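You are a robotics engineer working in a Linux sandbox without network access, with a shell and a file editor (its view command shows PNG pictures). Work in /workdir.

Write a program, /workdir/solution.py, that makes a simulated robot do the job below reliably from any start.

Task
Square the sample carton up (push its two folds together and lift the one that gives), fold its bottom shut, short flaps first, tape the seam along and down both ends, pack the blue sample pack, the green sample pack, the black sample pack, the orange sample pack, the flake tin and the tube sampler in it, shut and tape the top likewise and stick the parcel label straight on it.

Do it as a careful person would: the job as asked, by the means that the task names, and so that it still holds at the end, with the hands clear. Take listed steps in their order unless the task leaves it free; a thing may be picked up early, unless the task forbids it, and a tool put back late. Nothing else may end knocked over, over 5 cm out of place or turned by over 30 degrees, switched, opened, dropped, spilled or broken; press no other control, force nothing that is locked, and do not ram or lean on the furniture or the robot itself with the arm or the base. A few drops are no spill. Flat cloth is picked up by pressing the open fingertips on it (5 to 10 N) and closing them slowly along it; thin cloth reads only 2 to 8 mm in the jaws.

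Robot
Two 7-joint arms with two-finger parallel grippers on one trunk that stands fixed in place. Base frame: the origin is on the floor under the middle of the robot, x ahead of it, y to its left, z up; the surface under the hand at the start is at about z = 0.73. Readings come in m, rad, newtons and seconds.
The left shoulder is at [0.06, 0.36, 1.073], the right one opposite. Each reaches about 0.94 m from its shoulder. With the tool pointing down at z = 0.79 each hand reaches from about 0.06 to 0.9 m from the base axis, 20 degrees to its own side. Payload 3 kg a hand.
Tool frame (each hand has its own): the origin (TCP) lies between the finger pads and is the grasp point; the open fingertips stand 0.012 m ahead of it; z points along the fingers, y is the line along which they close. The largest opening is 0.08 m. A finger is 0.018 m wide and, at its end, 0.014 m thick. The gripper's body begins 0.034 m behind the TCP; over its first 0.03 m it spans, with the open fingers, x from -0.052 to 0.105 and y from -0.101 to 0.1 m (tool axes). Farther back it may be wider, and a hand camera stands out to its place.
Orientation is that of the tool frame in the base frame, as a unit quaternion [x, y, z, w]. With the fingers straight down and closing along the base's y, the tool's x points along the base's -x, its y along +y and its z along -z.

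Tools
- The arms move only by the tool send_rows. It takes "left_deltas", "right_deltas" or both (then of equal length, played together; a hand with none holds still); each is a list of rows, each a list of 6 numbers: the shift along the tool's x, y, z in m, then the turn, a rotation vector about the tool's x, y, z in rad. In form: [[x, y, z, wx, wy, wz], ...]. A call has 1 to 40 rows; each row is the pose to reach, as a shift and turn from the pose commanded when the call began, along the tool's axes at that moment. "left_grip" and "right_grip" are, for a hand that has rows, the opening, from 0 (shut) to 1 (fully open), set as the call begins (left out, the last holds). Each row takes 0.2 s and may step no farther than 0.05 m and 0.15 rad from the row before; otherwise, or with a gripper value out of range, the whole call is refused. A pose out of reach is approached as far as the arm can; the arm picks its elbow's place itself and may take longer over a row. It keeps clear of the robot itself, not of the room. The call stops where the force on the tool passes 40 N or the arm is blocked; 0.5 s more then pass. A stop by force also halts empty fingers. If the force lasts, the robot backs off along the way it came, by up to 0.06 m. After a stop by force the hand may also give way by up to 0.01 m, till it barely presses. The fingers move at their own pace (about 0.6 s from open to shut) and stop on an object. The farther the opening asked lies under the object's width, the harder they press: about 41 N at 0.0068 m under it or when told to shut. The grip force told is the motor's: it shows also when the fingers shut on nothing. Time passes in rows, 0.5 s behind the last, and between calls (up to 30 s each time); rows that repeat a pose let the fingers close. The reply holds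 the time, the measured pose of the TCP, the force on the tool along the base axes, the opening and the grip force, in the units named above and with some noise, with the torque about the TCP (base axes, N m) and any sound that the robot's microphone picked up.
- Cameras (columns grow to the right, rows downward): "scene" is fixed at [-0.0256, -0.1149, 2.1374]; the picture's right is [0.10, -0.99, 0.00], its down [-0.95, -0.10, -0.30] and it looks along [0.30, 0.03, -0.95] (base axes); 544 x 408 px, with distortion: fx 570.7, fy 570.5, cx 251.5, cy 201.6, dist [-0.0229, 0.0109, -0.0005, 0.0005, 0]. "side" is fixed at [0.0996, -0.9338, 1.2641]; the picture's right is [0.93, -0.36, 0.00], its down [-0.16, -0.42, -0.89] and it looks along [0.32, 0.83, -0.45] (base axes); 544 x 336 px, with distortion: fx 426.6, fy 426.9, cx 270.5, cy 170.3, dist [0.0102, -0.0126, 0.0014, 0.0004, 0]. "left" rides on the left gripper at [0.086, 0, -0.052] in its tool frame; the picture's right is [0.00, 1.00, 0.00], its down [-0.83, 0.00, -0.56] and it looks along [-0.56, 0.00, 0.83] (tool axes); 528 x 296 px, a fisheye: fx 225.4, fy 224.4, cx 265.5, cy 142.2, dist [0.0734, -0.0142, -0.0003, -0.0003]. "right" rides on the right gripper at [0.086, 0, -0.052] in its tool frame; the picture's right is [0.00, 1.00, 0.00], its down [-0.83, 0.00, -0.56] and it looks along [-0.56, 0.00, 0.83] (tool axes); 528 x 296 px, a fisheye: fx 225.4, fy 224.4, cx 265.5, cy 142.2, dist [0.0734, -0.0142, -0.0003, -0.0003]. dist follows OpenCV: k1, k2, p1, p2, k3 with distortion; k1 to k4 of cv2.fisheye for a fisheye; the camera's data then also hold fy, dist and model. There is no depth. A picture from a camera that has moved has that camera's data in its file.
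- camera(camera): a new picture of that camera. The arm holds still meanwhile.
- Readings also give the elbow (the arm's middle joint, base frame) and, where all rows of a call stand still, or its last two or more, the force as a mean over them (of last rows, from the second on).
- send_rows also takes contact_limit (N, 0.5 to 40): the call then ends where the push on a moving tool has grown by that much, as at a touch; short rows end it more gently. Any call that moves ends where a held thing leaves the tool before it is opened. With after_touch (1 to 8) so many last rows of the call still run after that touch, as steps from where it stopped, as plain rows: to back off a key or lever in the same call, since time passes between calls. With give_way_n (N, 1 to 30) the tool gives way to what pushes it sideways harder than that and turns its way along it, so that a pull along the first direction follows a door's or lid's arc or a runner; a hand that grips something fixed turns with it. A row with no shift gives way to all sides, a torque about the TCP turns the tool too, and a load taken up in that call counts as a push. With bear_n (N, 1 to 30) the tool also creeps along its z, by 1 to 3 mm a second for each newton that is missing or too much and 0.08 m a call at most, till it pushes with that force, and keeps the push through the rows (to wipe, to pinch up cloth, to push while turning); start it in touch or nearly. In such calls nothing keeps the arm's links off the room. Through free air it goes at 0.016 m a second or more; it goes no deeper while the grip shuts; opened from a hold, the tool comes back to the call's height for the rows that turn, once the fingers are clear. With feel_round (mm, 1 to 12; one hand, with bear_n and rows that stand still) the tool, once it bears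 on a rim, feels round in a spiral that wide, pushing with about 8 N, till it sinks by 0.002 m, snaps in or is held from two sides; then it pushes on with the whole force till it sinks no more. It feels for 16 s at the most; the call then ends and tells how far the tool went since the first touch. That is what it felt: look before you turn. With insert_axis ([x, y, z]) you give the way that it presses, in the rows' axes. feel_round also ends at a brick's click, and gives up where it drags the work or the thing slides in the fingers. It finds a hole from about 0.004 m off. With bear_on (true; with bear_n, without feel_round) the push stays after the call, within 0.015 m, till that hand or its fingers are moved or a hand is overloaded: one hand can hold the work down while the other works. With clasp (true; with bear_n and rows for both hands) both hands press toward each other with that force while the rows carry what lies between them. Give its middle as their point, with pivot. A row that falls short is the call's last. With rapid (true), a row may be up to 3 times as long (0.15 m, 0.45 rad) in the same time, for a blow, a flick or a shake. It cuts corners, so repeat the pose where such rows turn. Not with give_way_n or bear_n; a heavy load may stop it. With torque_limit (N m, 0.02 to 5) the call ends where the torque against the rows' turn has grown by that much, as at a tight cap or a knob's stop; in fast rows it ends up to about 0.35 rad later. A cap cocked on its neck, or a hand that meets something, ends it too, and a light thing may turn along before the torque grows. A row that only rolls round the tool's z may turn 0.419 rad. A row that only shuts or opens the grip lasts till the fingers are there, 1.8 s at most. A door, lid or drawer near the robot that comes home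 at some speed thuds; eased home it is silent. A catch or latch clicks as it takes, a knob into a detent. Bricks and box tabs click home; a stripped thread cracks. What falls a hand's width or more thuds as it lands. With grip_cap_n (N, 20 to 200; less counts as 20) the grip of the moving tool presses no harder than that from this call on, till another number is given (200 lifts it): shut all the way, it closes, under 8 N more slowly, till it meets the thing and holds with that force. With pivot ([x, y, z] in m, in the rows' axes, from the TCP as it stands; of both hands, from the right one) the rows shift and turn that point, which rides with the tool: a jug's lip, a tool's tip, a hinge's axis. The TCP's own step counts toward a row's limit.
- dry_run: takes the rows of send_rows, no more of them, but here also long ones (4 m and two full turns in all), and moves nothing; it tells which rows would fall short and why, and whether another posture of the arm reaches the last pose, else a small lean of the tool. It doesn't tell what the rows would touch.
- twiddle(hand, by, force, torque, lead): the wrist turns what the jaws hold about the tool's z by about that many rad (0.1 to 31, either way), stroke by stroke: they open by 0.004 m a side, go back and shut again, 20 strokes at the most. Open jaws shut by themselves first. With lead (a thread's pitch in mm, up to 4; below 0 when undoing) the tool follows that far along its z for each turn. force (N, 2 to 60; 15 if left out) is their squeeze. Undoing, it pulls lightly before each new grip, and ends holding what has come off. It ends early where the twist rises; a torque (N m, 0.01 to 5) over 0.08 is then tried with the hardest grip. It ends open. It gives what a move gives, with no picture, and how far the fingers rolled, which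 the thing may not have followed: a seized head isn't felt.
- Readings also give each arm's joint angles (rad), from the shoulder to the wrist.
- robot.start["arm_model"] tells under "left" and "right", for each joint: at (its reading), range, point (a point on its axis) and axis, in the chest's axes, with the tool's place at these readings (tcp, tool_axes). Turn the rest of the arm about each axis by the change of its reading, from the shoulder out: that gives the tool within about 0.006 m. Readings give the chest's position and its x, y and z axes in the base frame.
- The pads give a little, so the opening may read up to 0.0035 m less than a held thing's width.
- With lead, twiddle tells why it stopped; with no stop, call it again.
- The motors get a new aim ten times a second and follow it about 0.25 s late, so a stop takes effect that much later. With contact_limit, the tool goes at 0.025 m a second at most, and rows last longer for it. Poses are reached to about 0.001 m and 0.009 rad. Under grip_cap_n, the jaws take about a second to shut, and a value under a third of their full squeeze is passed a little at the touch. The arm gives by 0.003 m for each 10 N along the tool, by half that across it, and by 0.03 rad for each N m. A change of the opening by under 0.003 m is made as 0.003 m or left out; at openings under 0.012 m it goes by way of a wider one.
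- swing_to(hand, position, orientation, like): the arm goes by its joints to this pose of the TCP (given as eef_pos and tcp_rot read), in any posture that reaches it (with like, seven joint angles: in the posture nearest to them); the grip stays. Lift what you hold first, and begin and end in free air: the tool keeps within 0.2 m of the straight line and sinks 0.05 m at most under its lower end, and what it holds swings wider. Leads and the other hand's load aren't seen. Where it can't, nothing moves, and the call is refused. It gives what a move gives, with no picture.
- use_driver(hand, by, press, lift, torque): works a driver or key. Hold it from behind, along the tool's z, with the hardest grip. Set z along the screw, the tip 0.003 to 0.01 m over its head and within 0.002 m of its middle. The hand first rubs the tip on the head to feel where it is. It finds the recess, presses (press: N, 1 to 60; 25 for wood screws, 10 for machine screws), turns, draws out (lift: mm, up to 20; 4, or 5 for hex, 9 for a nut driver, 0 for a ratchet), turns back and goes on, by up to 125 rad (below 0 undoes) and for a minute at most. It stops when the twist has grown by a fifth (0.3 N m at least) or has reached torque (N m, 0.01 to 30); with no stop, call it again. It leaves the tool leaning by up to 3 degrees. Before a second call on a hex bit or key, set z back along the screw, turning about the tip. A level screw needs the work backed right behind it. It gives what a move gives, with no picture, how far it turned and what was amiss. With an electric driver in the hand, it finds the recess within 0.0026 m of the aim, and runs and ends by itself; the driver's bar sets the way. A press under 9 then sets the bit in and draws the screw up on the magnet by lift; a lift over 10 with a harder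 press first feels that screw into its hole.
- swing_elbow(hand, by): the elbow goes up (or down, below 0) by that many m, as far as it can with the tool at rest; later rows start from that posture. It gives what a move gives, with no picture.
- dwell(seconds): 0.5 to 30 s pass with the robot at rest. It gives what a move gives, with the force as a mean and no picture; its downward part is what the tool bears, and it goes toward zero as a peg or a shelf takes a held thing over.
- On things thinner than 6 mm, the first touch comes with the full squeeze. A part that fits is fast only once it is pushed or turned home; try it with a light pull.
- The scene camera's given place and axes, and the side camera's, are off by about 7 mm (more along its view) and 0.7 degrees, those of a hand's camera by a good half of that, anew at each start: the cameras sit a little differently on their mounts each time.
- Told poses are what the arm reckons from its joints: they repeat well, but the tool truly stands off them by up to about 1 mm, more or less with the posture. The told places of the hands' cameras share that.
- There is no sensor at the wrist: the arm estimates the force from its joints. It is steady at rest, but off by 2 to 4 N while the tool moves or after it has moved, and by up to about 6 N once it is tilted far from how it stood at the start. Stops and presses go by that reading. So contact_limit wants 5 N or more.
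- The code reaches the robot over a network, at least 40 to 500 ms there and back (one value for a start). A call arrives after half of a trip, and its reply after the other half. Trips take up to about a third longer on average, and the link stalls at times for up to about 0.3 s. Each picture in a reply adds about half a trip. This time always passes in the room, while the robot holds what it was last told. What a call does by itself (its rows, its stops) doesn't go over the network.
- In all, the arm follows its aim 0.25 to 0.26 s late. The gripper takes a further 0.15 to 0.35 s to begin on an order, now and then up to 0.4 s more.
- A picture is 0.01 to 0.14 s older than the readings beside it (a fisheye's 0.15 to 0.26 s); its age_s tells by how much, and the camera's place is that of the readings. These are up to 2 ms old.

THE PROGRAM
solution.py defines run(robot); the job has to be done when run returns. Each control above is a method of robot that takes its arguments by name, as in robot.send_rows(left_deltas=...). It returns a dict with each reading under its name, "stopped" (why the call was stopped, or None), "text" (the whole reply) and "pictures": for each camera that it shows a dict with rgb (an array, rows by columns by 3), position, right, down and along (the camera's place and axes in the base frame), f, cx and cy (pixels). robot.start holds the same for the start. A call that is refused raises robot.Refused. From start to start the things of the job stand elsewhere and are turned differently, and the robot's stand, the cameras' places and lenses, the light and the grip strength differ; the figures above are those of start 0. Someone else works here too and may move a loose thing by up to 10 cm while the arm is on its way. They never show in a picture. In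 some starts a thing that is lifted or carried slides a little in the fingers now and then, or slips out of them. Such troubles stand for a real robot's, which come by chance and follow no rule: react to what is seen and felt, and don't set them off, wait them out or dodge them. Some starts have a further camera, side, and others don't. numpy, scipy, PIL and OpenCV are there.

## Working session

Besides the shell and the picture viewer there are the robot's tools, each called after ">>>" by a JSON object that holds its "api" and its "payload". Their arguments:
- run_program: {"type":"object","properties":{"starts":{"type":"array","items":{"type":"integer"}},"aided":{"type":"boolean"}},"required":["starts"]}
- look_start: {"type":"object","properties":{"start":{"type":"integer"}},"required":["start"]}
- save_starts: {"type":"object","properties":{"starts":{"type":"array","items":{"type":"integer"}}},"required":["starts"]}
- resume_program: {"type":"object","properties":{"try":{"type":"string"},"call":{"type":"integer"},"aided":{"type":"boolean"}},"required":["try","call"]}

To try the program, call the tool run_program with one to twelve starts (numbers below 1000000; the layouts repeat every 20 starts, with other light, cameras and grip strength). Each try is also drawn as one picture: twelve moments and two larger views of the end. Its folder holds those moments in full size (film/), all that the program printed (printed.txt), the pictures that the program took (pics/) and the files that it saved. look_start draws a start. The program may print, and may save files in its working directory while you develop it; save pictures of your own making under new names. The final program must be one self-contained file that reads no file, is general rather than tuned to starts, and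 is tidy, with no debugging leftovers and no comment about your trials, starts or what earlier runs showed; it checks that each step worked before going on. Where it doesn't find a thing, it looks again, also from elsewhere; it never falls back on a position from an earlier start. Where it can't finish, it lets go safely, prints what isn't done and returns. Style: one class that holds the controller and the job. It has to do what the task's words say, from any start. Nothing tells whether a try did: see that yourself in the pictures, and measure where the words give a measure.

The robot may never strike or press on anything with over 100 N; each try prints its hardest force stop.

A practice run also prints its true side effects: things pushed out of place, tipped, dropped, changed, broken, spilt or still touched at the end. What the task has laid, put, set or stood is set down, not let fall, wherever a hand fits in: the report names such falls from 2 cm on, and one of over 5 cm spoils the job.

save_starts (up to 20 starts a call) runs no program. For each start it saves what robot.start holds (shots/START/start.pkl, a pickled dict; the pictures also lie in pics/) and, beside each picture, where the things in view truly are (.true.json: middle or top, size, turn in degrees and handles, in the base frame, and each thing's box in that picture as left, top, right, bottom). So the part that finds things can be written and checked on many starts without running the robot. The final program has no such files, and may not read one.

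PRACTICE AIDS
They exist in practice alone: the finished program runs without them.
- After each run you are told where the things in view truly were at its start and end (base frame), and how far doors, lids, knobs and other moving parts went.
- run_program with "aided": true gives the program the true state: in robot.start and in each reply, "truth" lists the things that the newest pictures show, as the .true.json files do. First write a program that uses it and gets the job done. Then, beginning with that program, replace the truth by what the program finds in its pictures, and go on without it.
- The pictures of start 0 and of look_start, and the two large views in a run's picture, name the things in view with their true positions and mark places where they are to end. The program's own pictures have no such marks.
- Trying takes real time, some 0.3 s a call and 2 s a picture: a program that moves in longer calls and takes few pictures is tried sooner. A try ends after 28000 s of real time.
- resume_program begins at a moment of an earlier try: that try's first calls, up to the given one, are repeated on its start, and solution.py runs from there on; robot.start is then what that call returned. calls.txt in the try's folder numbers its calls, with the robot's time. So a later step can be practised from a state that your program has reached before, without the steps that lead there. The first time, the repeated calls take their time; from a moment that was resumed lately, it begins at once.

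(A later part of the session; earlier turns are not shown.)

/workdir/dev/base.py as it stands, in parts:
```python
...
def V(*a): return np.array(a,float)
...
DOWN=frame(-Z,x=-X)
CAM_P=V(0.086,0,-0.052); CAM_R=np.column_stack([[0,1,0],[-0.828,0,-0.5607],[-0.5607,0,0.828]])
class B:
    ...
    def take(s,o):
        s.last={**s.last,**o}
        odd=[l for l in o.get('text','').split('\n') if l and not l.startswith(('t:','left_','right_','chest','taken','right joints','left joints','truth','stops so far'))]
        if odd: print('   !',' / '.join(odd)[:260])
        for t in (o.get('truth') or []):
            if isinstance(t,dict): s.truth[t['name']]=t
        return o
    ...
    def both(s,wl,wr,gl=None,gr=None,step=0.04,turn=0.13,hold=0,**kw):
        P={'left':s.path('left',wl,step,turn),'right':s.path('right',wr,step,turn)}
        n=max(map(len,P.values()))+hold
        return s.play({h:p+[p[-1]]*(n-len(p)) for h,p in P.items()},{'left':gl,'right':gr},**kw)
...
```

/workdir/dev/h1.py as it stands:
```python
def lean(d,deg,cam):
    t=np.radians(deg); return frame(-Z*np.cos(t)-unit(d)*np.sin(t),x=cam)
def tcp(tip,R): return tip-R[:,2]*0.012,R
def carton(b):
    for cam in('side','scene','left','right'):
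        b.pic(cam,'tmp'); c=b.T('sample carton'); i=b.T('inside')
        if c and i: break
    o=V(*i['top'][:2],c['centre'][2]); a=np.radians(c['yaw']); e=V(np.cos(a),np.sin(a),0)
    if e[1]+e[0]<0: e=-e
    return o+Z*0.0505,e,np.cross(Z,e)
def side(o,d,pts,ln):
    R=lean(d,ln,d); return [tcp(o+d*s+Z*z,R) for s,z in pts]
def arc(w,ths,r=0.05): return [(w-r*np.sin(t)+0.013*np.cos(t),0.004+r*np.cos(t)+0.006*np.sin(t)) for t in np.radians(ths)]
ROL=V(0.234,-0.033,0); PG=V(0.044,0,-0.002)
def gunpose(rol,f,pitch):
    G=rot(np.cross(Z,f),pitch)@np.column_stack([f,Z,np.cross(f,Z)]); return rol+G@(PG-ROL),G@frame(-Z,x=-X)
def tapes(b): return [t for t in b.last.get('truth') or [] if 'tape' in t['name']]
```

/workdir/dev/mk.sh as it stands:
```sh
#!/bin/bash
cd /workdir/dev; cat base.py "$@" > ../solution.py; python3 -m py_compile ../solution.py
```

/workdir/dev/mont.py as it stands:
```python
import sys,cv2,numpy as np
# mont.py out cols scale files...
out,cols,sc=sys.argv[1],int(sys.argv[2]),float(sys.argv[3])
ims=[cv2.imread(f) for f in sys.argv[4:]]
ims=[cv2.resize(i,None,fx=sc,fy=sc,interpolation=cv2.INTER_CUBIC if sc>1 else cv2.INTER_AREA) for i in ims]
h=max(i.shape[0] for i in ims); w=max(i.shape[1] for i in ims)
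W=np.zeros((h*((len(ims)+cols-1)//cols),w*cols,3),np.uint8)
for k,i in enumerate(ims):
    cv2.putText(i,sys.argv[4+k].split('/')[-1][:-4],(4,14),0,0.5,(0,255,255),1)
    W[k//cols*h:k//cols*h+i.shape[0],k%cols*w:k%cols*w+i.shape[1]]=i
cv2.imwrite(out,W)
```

>>> {"api": "resume_program", "payload": {"try": "031_start6", "call": 340, "aided": true}}

```text
start 6: the program ran to its end; ended at 708 s after 17 calls; force stops 1, the hardest at 40 N; side effects: none; picture: runs/032_start6/film.png
truly, at the start (base frame, m): sample carton middle [0.462, -0.043, 0.732], turned -86.0 degrees; sample pack middle [0.351, 0.16, 0.752], turned 0.0 degrees; sample carton inside top [0.417, -0.046, 0.813], turned -86.0 degrees; sample pack middle [0.439, 0.16, 0.752], turned 0.0 degrees; sample pack middle [0.527, 0.16, 0.752], turned 0.0 degrees; sample pack middle [0.615, 0.16, 0.752], turned 0.0 degrees; flake tin middle [0.402, 0.282, 0.753], turned -90.0 degrees; tube sampler middle [0.552, 0.282, 0.757], turned -90.0 degrees; parcel label middle [0.527, -0.57, 0.805], turned -89.0 degrees; sample board middle [0.482, 0.212, 0.735], turned -90.0 degrees; sample carton back top flap middle [0.564, -0.196, 0.741], turned to 0.1 degrees (shut 90.0, open 0.0); sample carton back wall middle [0.473, -0.202, 0.741], turned to 178.0 degrees (shut 90.0, open 0.0); red tape gun middle [0.509, -0.404, 0.759], turned -8.0 degrees; sample carton right wall middle [0.475, -0.237, 0.735], turned to 2.0 degrees (shut 90.0, open 0.0); muslin middle [0.663, 0.44, 0.752], its own corners [[0.67, 0.476, 0.731], [0.763, 0.472, 0.75], [0.599, 0.44, 0.772], [0.529, 0.456, 0.735]], 20% lying open; sample carton back bottom flap middle [0.382, -0.209, 0.741], turned to 0.1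 degrees (shut 90.0, open 0.0)
truly, at the end (base frame, m): sample carton middle [0.366, -0.094, 0.861], turned -124.0 degrees; sample pack middle [0.353, 0.168, 0.752], turned 2.0 degrees; sample carton inside top [0.434, -0.14, 0.906], turned -124.0 degrees; sample pack middle [0.443, 0.187, 0.752], turned -2.0 degrees; sample pack middle [0.528, 0.175, 0.752], turned 1.0 degrees; sample pack middle [0.616, 0.175, 0.752], turned 1.0 degrees; flake tin middle [0.401, 0.292, 0.753], turned -88.0 degrees; tube sampler middle [0.551, 0.296, 0.757], turned -89.0 degrees; parcel label middle [0.399, -0.118, 0.914], turned -34.0 degrees; sample carton right bottom flap middle [0.392, -0.203, 0.908], turned to 90.0 degrees (shut 90.0, open 0.0); sample carton front bottom flap middle [0.4, -0.117, 0.912], turned to 90.3 degrees (shut 90.0, open 0.0); sample carton back bottom flap middle [0.468, -0.163, 0.913], turned to 89.4 degrees (shut 90.0, open 0.0); sample carton right wall middle [0.369, -0.237, 0.861], turned to 89.7 degrees (shut 90.0, open 0.0); sample carton left bottom flap middle [0.476, -0.076, 0.908], turned to 90.0 degrees (shut 90.0, open 0.0); sample carton back wall middle [0.502, -0.186, 0.861], turned to 90.3 degrees (shut 90.0, open 0.0); sample carton left wall middle [0.499, -0.043, 0.861], turned to 89.7 degrees (shut 90.0, open 0.0)
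truly, parts that move: sample carton back top flap turns from 90 (shut) to 0 (open) degrees: 0.1 at the start, 0.1 to 0.1 on the way, 0.1 at the end; sample carton back wall turns from 90 (shut) to 0 (open) degrees: 178 at the start, 90.3 to 178 on the way, 90.3 at the end; sample carton right wall turns from 90 (shut) to 0 (open) degrees: 2 at the start, 2 to 89.7 on the way, 89.7 at the end; sample carton back bottom flap turns from 90 (shut) to 0 (open) degrees: 0.1 at the start, 0.1 to 89.5 on the way, 89.4 at the end; sample carton left bottom flap turns from 90 (shut) to 0 (open) degrees: 90 at the start, 90 to 90 on the way, 90 at the end; sample carton left wall turns from 90 (shut) to 0 (open) degrees: 89.7 at the start, 89.7 to 89.7 on the way, 89.7 at the end; sample carton front bottom flap turns from 90 (shut) to 0 (open) degrees: 90.3 at the start, 90.3 to 90.3 on the way, 90.3 at the end; sample carton right bottom flap turns from 90 (shut) to 0 (open) degrees: 90 at the start, 90 to 90 on the way, 90 at the end
a (array([0.0362, 0.0407, 0.0802]), -41.0, 66, array([0.0292, 0.1322])) [-0.9  0.9  0. ] 0.0002
b (array([0.0383, 0.0413, 0.0502]), -41.0, 62, array([-0.0008,  0.1002])) [-0.1 -1.7 -0.2] 0.0002
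c (array([0.0149, 0.0408, 0.0352]), -41.0, 39, array([-0.0008,  0.0702])) [ 0.1 -1.6  1.2] 0.0002
d (array([0.0057, 0.0407, 0.0162]), -41.0, 3, array([-0.0008,  0.0332])) [-2.5  1.4 20.6] 0.0002
e (array([0.0043, 0.0408, 0.0132]), -42.0, 0, array([-0.0008,  0.0272])) [-1.1 -0.8  1.8] 0.0122
f (array([-0.0265,  0.0472,  0.0152]), -34.0, 0, array([0.0002, 0.0302])) [-1.6 -1.2  1.3] 0.0122
g (array([-0.0329,  0.047 ,  0.0002]), -34.0, 0, array([0.0002, 0.0012])) [-1.1 -0.2  2.1] 0.0122
```

```bash
cd /workdir; python - <<'E'
import cv2,numpy as np
r='runs/032_start6/'
I=[cv2.resize(cv2.imread(r+f'p_{n}.png')[60:250,150:380][::-1,::-1],None,fx=1.7,fy=1.7,interpolation=cv2.INTER_CUBIC) for n in 'abcdefgg']
cv2.imwrite('v/m.png',np.vstack([np.hstack(I[:4]),np.hstack(I[4:])]))
E
```

```text
(no output)
```

View /workdir/v/m.png

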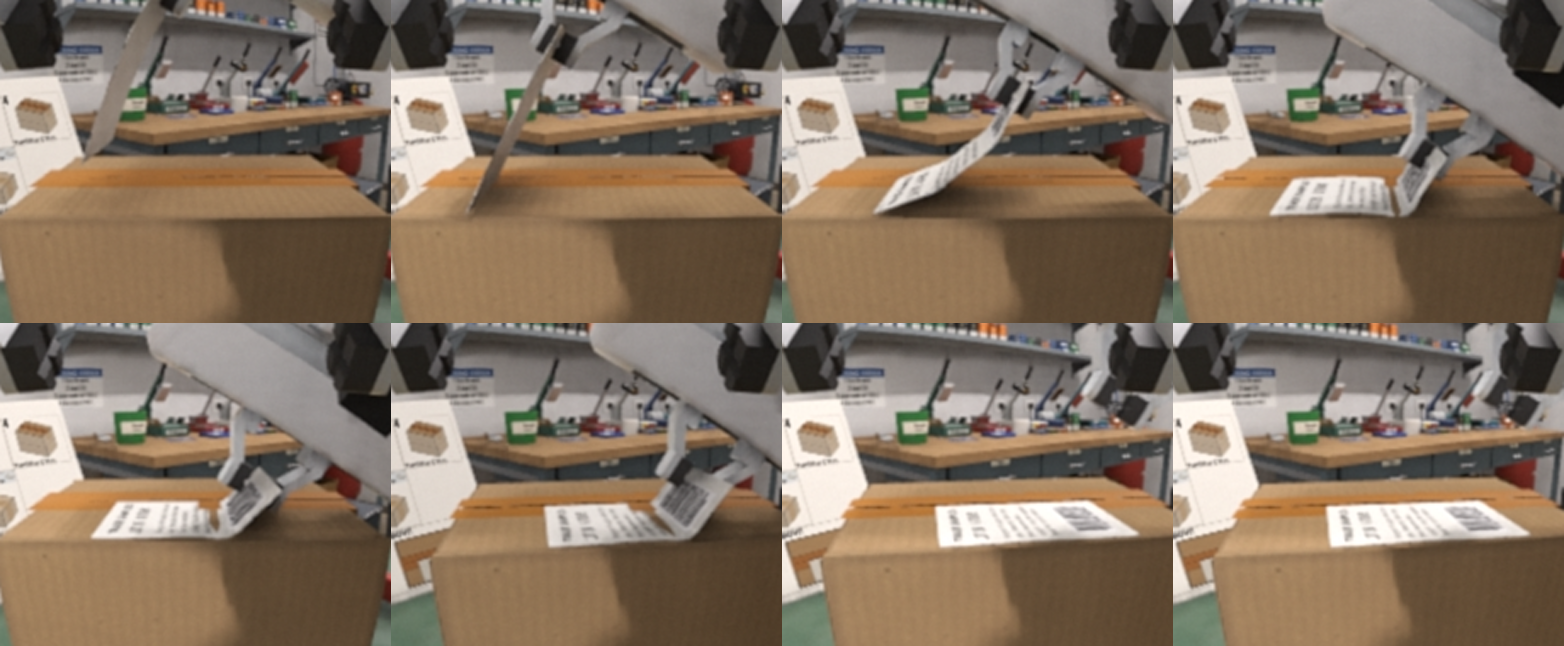

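```bash
cd /workdir
cat dev/e2.py | head -60; echo ----; cat dev/e4.py; echo ---; cat dev/e15.py; echo ---; cat dev/e17.py; cat dev/cam.py
```

```text
def run(robot):
    b=B(robot)
    c=b.truth['sample carton']; a=np.radians(c['yaw']); u=V(np.cos(a),np.sin(a),0); v=np.cross(Z,u); o=V(*c['centre'][:2],0.73)
    print(u,v)
    RL=frame(-Z,x=-u); RR=rot(v,-10)@frame(-Z,x=u); print(RR)
    tipL=o-u*(0.115+0.016); tipR=o+u*(0.275+0.017)-v*0.02
    def T(tip,R): return tip-R[:,2]*0.012
    b.both([(T(tipL+Z*0.15,RL),RL)],[(T(tipR+Z*0.15,RR),RR)],gl=0.8,gr=0.4)
    b.both([(T(tipL+Z*0.03,RL),RL)],[(T(tipR+Z*0.03,RR),RR)],hold=2); b.rep('above')
    b.go('left',T(tipL-Z*0.005,RL),contact_limit=6); b.rep('Ltouch')
    b.go('left',b.pose('left')[0]+Z*0.002,hold=2); b.rep('Lup')
    b.go('right',T(tipR+Z*0.004,RR),contact_limit=6,hold=2); b.rep('Rdown')
    b.pic('right','r0'); b.pic('left','l0')
    for k in range(12):
        b.go('right',b.cmd['right'][0]-u*0.002,hold=2); b.rep(f'push{k}'); b.tr('wall')
        if b.force('right')@u>12: break
    b.pic('side','s0'); b.pic('right','r1')
    p0=b.cmd['right'][0]
    for th in (3,6,10,15,22,30,45,60,75,90):
        t=np.radians(th); R=rot(v,-10)@frame(-Z,x=u)
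        b.go('right',p0+0.16*(u*(np.cos(t)-1)+Z*np.sin(t)),step=0.008,hold=2); b.rep(f'th{th}'); b.tr('wall')
        if th in(15,45,90): b.pic('side',f's{th}'); b.pic('right',f'r{th}')
----
def run(robot):
    b=B(robot)
    b.pic('side')
    b.go('left',b.cmd['left'][0]+V(0,0.02,0.01),step=0.005,hold=3)
    b.go('left',b.cmd['left'][0]+V(0,0.03,0.03),step=0.02)
    b.go('left',b.cmd['left'][0]+V(0,0.25,0.15),step=0.03)
    def th(): return b.truth['sample carton left wall']['now']
    c=b.truth['sample carton']; a=np.radians(c['yaw']); u=V(np.cos(a),np.sin(a),0)
    t0=np.radians(th()); p0=b.cmd['right'][0]
    def arc(d,ex=0):
        t=np.radians(d); return p0+0.16*(u*(np.cos(t)-np.cos(t0))+Z*(np.sin(t)-np.sin(t0)))-Z*ex
    for d in (110,115,120,125,130,135,140,145,150):
        b.go('right',arc(d,0.002),step=0.005,hold=2); b.rep(f'th{d}',['right']); print('   ',th(),b.truth['sample carton']['centre'])
    b.pic('side','s1')
    for d in (145,140,130,120,110):
        b.go('right',arc(d,0.0),step=0.005,hold=2); b.rep(f'th{d}',['right']); print('   ',th(),b.truth['sample carton']['centre'])
    for k in range(4):
        b.go('right',b.cmd['right'][0]+V(0,-0.015,0.012),step=0.005,hold=3); b.rep('b',['right']); print('   ',th(),b.truth['sample carton']['centre'])
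    b.go('right',b.cmd['right'][0]+V(0,-0.05,0.1))
    b.take(robot.dwell(seconds=3)); print('   ',th(),b.truth['sample carton']['centre'])
    b.pic('side','s2')
---
def run(robot):
    b=B(robot)
    o,e,n=carton(b); print(o,e,b.ang()); E=np.c_[e,n,Z]
    def st(tag): print(tag,b.ang(),'FL',(b.force('left')@E).round(1),'FR',(b.force('right')@E).round(1),b.last['stopped'] or '')
    def side(d,pts,ln):
        R=lean(d,ln,d); return [tcp(o+d*s+Z*z,R) for s,z in pts]
    def two(d,pts,ln,**kw): return b.both(side(d,pts,ln),side(-d,pts,ln),**kw)
    def arc(w,ths,r=0.05): return [(w-r*np.sin(t)+0.013*np.cos(t),0.004+r*np.cos(t)+0.006*np.sin(t)) for t in np.radians(ths)]
    two(n,[(0.12,0.15)],20,gl=0.6,gr=0.6)
    two(n,[(0.055,0.11),(0.055,0.062)],20,step=0.02)
    two(n,[(0.09,0.055),(0.115,0.04),(0.13,0.02),(0.135,0.0),(0.13,-0.01)],20,step=0.008,hold=5); st('spread')
    two(n,[(0.135,0.13)],20,hold=2); st('rest'); o,e,n=carton(b); print(o,e)
    two(e,[(0.15,0.14),(0.14,0.055)],15)
    two(e,[(0.1,0.05),(0.08,0.04),(0.072,0.02),(0.072,0.0)],15,step=0.008,hold=3); st('short')
    for z in (-0.01,-0.016,-0.022,-0.028):
        two(e,[(0.074,z)],15,step=0.004,hold=3); st(f'short{z}')
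    b.pic('side','s0')
    two(e,[(0.09,0.06),(0.14,0.14)],15,hold=2); st('rest'); o,e,n=carton(b); print(o,e)
    RH=frame(-Z,x=n)
    b.both([tcp(o+n*0.035+Z*0.12,RH)],side(-n,[(0.2,0.14)],30),gl=1)
    b.go('left',*tcp(o+n*0.035+Z*0.04,RH)); b.go('left',*tcp(o+n*0.035,RH),step=0.008,hold=3); st('held'); b.pic('side','s1')
    b.way('right',side(-n,[(0.18,0.03)],30))
    for ths in ((-45,-30,-15,0),(15,30,45),(60,75,85),(90,93)):
        b.way('right',side(-n,arc(0.08,ths),30),step=0.008,hold=3); st(f'A{ths[-1]}')
    b.pic('side','s2')
    b.way('left',[tcp(o+n*0.045+Z*0.09,RH)]+side(n,[(0.2,0.12),(0.18,0.03)],30),grip=0.6); st('pre'); o,e,n=carton(b); print(o,e)
    for ths in ((-45,-30,-15,0),(15,30,45),(60,75,85),(90,93)):
        b.way('left',side(n,arc(0.08,ths),30),step=0.008,hold=3); st(f'B{ths[-1]}')
    b.pic('side','s3'); b.take(robot.dwell(seconds=10))
    two(n,[(0.05,0.05),(0.1,0.14)],30,hold=3); st('rest'); b.pic('side','s4')
    b.go('right',V(0.42,-0.40,1.0),DOWN); b.pic('scene','c0'); b.pic('left','l0')
    o,e,n=carton(b); print(o,e)
---
def run(robot):
    b=B(robot)
    o,e,n=carton(b); print(o,e,b.ang()); E=np.c_[e,n,Z]
    def st(tag): print(tag,b.ang(),'FL',(b.force('left')@E).round(1),'FR',(b.force('right')@E).round(1),b.last['stopped'] or '')
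    def two(d,pts,ln,**kw): return b.both(side(o,d,pts,ln),side(o,-d,pts,ln),**kw)
    two(e,[(0.14,0.14)],15); two(n,[(0.18,0.14),(0.17,0.035)],0)
    two(n,[(0.13,0.04),(0.11,0.045),(0.093,0.06)],0,step=0.008,hold=3); st('0')
    for th in (5,10,15,20,25,30,40):
        two(n,arc(0.08,(th,),0.06),min(th,25),step=0.002,hold=3); st(th)
        if b.last['stopped']: return
    two(n,arc(0.08,(60,75,85,90),0.045),30,step=0.006,hold=3); st(90)
    two(n,arc(0.08,(94,),0.045),30,step=0.006,hold=3); st(94)
    b.pic('side','s3'); b.take(robot.dwell(seconds=8))
    two(n,[(0.05,0.05),(0.1,0.14)],30,hold=3); st('rest'); b.pic('side','s4')
    b.go('right',V(0.42,-0.40,1.0),DOWN); b.pic('scene','c0'); b.pic('left','l0')
    o,e,n=carton(b); print(o,e)
def project(pic,P):
    P=np.asarray(P,float)-pic['position']
    x,y,z=P@pic['right'],P@pic['down'],P@pic['along']
    k=pic.get('dist',np.zeros(5))
    if pic.get('model')=='fisheye':
        r=np.hypot(x,y)+1e-12; t=np.arctan2(r,z); t2=t*t
        s=t*(1+t2*(k[0]+t2*(k[1]+t2*(k[2]+t2*k[3]))))/r; u,v=x*s,y*s
    else:
        a,b=x/z,y/z; r2=a*a+b*b; s=1+r2*(k[0]+r2*(k[1]+r2*k[4]))
        u=a*s+2*k[2]*a*b+k[3]*(r2+2*a*a); v=b*s+k[2]*(r2+2*b*b)+2*k[3]*a*b
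    return np.stack([pic['cx']+pic['f']*u,pic['cy']+pic.get('fy',pic['f'])*v],-1)
def ray(pic,uv):
    K=np.array([[pic['f'],0,pic['cx']],[0,pic.get('fy',pic['f']),pic['cy']],[0,0,1]]); uv=np.asarray(uv,float).reshape(-1,1,2)
    n=(cv2.fisheye.undistortPoints(uv,K,np.array(pic['dist'],float)) if pic.get('model')=='fisheye' else cv2.undistortPoints(uv,K,np.array(pic['dist'],float)))[:,0]
    d=n[:,:1]*pic['right']+n[:,1:]*pic['down']+pic['along']; return d/np.linalg.norm(d,axis=1,keepdims=True)
def onz(pic,uv,z):
    d=ray(pic,uv); return pic['position']+d*((z-pic['position'][2])/d[:,2:])
def plan(pic,o,ax,ay,nx,ny,res):
    g=np.asarray(o)+np.arange(nx)[None,:,None]*res*np.asarray(ax)+np.arange(ny)[:,None,None]*res*np.asarray(ay)
    uv=project(pic,g).astype(np.float32); return cv2.remap(pic['rgb'],uv[...,0],uv[...,1],cv2.INTER_CUBIC)
```

```bash
cd /workdir; python dev/mont.py v/m.png 3 0.95 shots/4/pics/000_scene.png shots/9/pics/000_scene.png shots/17/pics/000_scene.png shots/0/pics/000_scene.png shots/12/pics/000_scene.png shots/8/pics/000_scene.png
```

```text
(no output)
```

View /workdir/v/m.png

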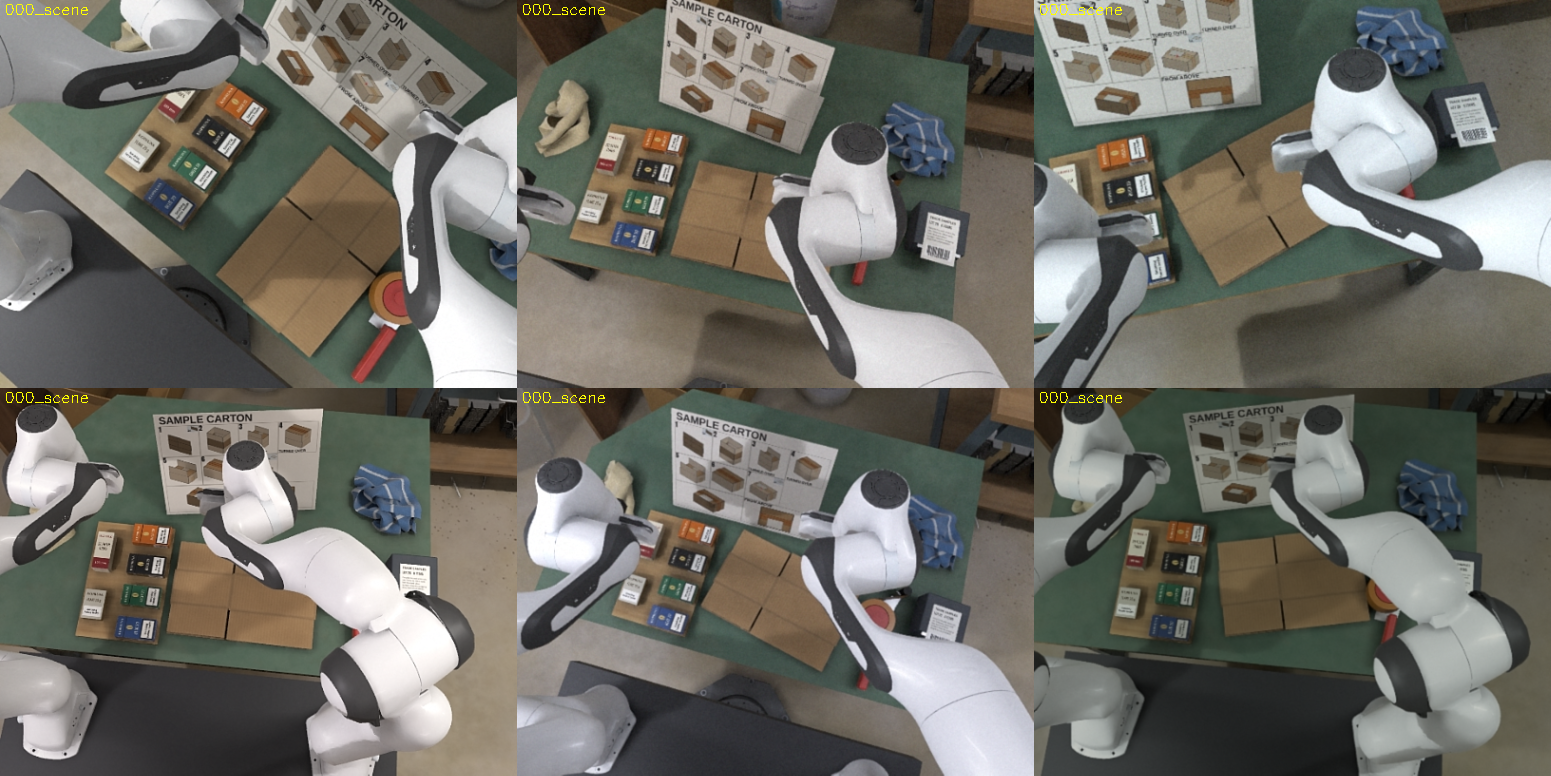

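```bash
cd /workdir/dev; cat > e27.py <<'E'
def D(deg): return V(np.cos(np.radians(deg)),np.sin(np.radians(deg)),0)
def view(T,az,tilt,d):
    R=lean(D(az),tilt,D(az)); return T-R@CAM_R[:,2]*d-R@CAM_P,R
def run(robot):
    b=B(robot); out=[]
    def shot(c,tag):
        o=b.take(robot.camera(camera=c)); out.append((tag,c,o['pictures'][c],o.get('truth')))
    b.both([(V(0.3,0.6,1.1),DOWN)],[(V(0.3,-0.65,1.1),DOWN)],hold=1)
    for c in('scene','side'):
        if c in robot.start['pictures']: shot(c,'park')
    l=V(*b.truth['parcel label']['centre'][:2],0.76); TL=l+V(-0.03,0.78,0); TR=l+V(-0.02,0.06,0); C=l+V(-0.02,0.43,-0.03)
    for k,(al,ar,tilt,d) in enumerate(((180,180,0,0.3),(255,110,0,0.3),(110,255,0,0.3),(110,255,-30,0.28))):
        b.both([view(TL,al,tilt,d)],[view(TR,ar,tilt,d)],hold=1,turn=0.14); shot('left',k); shot('right',k)
    b.both([view(C,100,0,0.42)],[view(C,265,0,0.42)],hold=1); shot('left','c'); shot('right','c')
    pickle.dump({'shots':out,'truth':b.truth},open('survey.pkl','wb'))
E
./mk.sh h1.py e27.py
```

```text
(no output)
```

>>> {"api": "run_program", "payload": {"starts": [0,9], "aided": true}}

```text
start 0: the program ran to its end; ended at 24 s after 18 calls; force stops 0; side effects: none; picture: runs/033_start0/film.png
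truly, at the start (base frame, m): sample carton middle [0.381, 0.001, 0.732], turned -91.0 degrees; sample pack middle [0.251, 0.193, 0.752], turned -1.0 degrees; sample carton inside top [0.336, 0.002, 0.813], turned -91.0 degrees; sample pack middle [0.339, 0.192, 0.752], turned -1.0 degrees; sample pack middle [0.427, 0.191, 0.752], turned -1.0 degrees; sample pack middle [0.515, 0.19, 0.752], turned -1.0 degrees; flake tin middle [0.304, 0.314, 0.753], turned -91.0 degrees; tube sampler middle [0.454, 0.313, 0.757], turned -91.0 degrees; parcel label middle [0.423, -0.515, 0.805], turned -90.0 degrees; sample carton back top flap middle [0.47, -0.16, 0.741], turned to 0.0 degrees (shut 90.0, open 0.0); sample carton front top flap middle [0.472, 0.0, 0.732], turned to 0.0 degrees (shut 90.0, open 0.0); sample carton left top flap middle [0.469, 0.035, 0.738], turned to 0.0 degrees (shut 90.0, open 0.0); sample carton back wall middle [0.378, -0.159, 0.741], turned to 178.0 degrees (shut 90.0, open 0.0); carton leaflet middle [0.714, -0.033, 0.863], turned -82.0 degrees; sample carton left wall middle [0.382, 0.036, 0.738], turned to 2.0 degrees (shut 90.0, open 0.0); sample carton right wall middle [0.378, -0.194, 0.735], turned to 2.0 degrees (shut 90.0, open 0.0)
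truly, at the end (base frame, m): sample pack middle [0.251, 0.193, 0.752], turned -1.0 degrees; sample carton inside top [0.336, 0.002, 0.813], turned -91.0 degrees; sample pack middle [0.339, 0.192, 0.752], turned -1.0 degrees; sample pack middle [0.427, 0.191, 0.752], turned -1.0 degrees; sample pack middle [0.515, 0.19, 0.752], turned -1.0 degrees; flake tin middle [0.304, 0.314, 0.753], turned -91.0 degrees; tube sampler middle [0.454, 0.313, 0.757], turned -91.0 degrees; parcel label middle [0.423, -0.515, 0.805], turned -90.0 degrees; sample carton left wall middle [0.382, 0.036, 0.738], turned to 2.0 degrees (shut 90.0, open 0.0); red tape gun middle [0.361, -0.361, 0.759], turned 3.0 degrees; sample carton right wall middle [0.378, -0.194, 0.735], turned to 2.0 degrees (shut 90.0, open 0.0); sample carton back wall middle [0.378, -0.159, 0.741], turned to 178.0 degrees (shut 90.0, open 0.0); sample carton left bottom flap middle [0.294, 0.038, 0.738], turned to 0.0 degrees (shut 90.0, open 0.0); sample carton left top flap middle [0.469, 0.035, 0.738], turned to 0.0 degrees (shut 90.0, open 0.0); sample carton back top flap middle [0.47, -0.16, 0.741], turned to 0.0 degrees (shut 90.0, open 0.0); sample carton right bottom flap middle [0.29, -0.192, 0.735], turned to -0.0 degrees (shut 90.0, open 0.0)
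truly, parts that move: sample carton back top flap turns from 90 (shut) to 0 (open) degrees: 0 at the start, 0 to 0 on the way, 0 at the end; sample carton front top flap turns from 90 (shut) to 0 (open) degrees: 0 at the start, 0 to 0 on the way, 0 at the end; sample carton left top flap turns from 90 (shut) to 0 (open) degrees: 0 at the start, 0 to 0 on the way, 0 at the end; sample carton back wall turns from 90 (shut) to 0 (open) degrees: 178 at the start, 178 to 178 on the way, 178 at the end; sample carton left wall turns from 90 (shut) to 0 (open) degrees: 2 at the start, 2 to 2 on the way, 2 at the end; sample carton right wall turns from 90 (shut) to 0 (open) degrees: 2 at the start, 2 to 2 on the way, 2 at the end; sample carton left bottom flap turns from 90 (shut) to 0 (open) degrees: 0 at the start, 0 to 0 on the way, 0 at the end; sample carton right bottom flap turns from 90 (shut) to 0 (open) degrees: -0 at the start, -0 to -0 on the way, -0 at the end

start 9: the program ran to its end; ended at 19 s after 18 calls; force stops 0; side effects: none; picture: runs/033_start9/film.png
truly, at the start (base frame, m): sample carton middle [0.627, 0.044, 0.732], turned -91.0 degrees; sample pack middle [0.517, 0.25, 0.752], turned 1.0 degrees; sample carton inside top [0.582, 0.044, 0.813], turned -91.0 degrees; sample pack middle [0.605, 0.252, 0.752], turned 1.0 degrees; sample pack middle [0.693, 0.253, 0.752], turned 1.0 degrees; sample pack middle [0.781, 0.255, 0.752], turned 1.0 degrees; flake tin middle [0.567, 0.373, 0.753], turned -89.0 degrees; tube sampler middle [0.717, 0.375, 0.757], turned -89.0 degrees; parcel label middle [0.656, -0.461, 0.805], turned -94.0 degrees; sample carton back bottom flap middle [0.533, -0.115, 0.741], turned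 to 0.0 degrees (shut 90.0, open 0.0); sample carton back wall middle [0.625, -0.116, 0.741], turned to 178.0 degrees (shut 90.0, open 0.0); sample carton right bottom flap middle [0.537, -0.15, 0.735], turned to -0.0 degrees (shut 90.0, open 0.0); red tape gun middle [0.673, -0.291, 0.759], turned -6.0 degrees; sample carton back top flap middle [0.716, -0.117, 0.741], turned to 0.0 degrees (shut 90.0, open 0.0); sample carton front bottom flap middle [0.535, 0.045, 0.732], turned to 0.0 degrees (shut 90.0, open 0.0); sample carton left bottom flap middle [0.54, 0.08, 0.738], turned to 0.0 degrees (shut 90.0, open 0.0)
truly, at the end (base frame, m): sample carton middle [0.627, 0.044, 0.732], turned -91.0 degrees; sample pack middle [0.517, 0.25, 0.752], turned 1.0 degrees; sample carton inside top [0.582, 0.044, 0.813], turned -91.0 degrees; sample pack middle [0.605, 0.252, 0.752], turned 1.0 degrees; sample pack middle [0.693, 0.253, 0.752], turned 1.0 degrees; sample pack middle [0.781, 0.255, 0.752], turned 1.0 degrees; flake tin middle [0.567, 0.373, 0.753], turned -89.0 degrees; tube sampler middle [0.717, 0.375, 0.757], turned -89.0 degrees; parcel label middle [0.656, -0.461, 0.805], turned -94.0 degrees; sample carton left wall middle [0.627, 0.079, 0.738], turned to 2.0 degrees (shut 90.0, open 0.0); sample carton back wall middle [0.625, -0.116, 0.741], turned to 178.0 degrees (shut 90.0, open 0.0); sample carton left bottom flap middle [0.54, 0.08, 0.738], turned to 0.0 degrees (shut 90.0, open 0.0); red tape gun middle [0.673, -0.291, 0.759], turned -6.0 degrees; sample carton right bottom flap middle [0.537, -0.15, 0.735], turned to -0.0 degrees (shut 90.0, open 0.0); sample carton back bottom flap middle [0.533, -0.115, 0.741], turned to 0.0 degrees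 (shut 90.0, open 0.0); sample carton back top flap middle [0.716, -0.117, 0.741], turned to 0.0 degrees (shut 90.0, open 0.0)
truly, parts that move: sample carton back bottom flap turns from 90 (shut) to 0 (open) degrees: 0 at the start, 0 to 0 on the way, 0 at the end; sample carton back wall turns from 90 (shut) to 0 (open) degrees: 178 at the start, 178 to 178 on the way, 178 at the end; sample carton right bottom flap turns from 90 (shut) to 0 (open) degrees: -0 at the start, -0 to -0 on the way, -0 at the end; sample carton back top flap turns from 90 (shut) to 0 (open) degrees: 0 at the start, 0 to 0 on the way, 0 at the end; sample carton front bottom flap turns from 90 (shut) to 0 (open) degrees: 0 at the start, 0 to 0 on the way, 0 at the end; sample carton left bottom flap turns from 90 (shut) to 0 (open) degrees: 0 at the start, 0 to 0 on the way, 0 at the end; sample carton left wall turns from 90 (shut) to 0 (open) degrees: 2 at the start, 2 to 2 on the way, 2 at the end; sample carton right wall turns from 90 (shut) to 0 (open) degrees: 2 at the start, 2 to 2 on the way, 2 at the end
```

```bash
ls /workdir/runs | tail -3
```

```text
032_start6
033_start0
033_start9
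```

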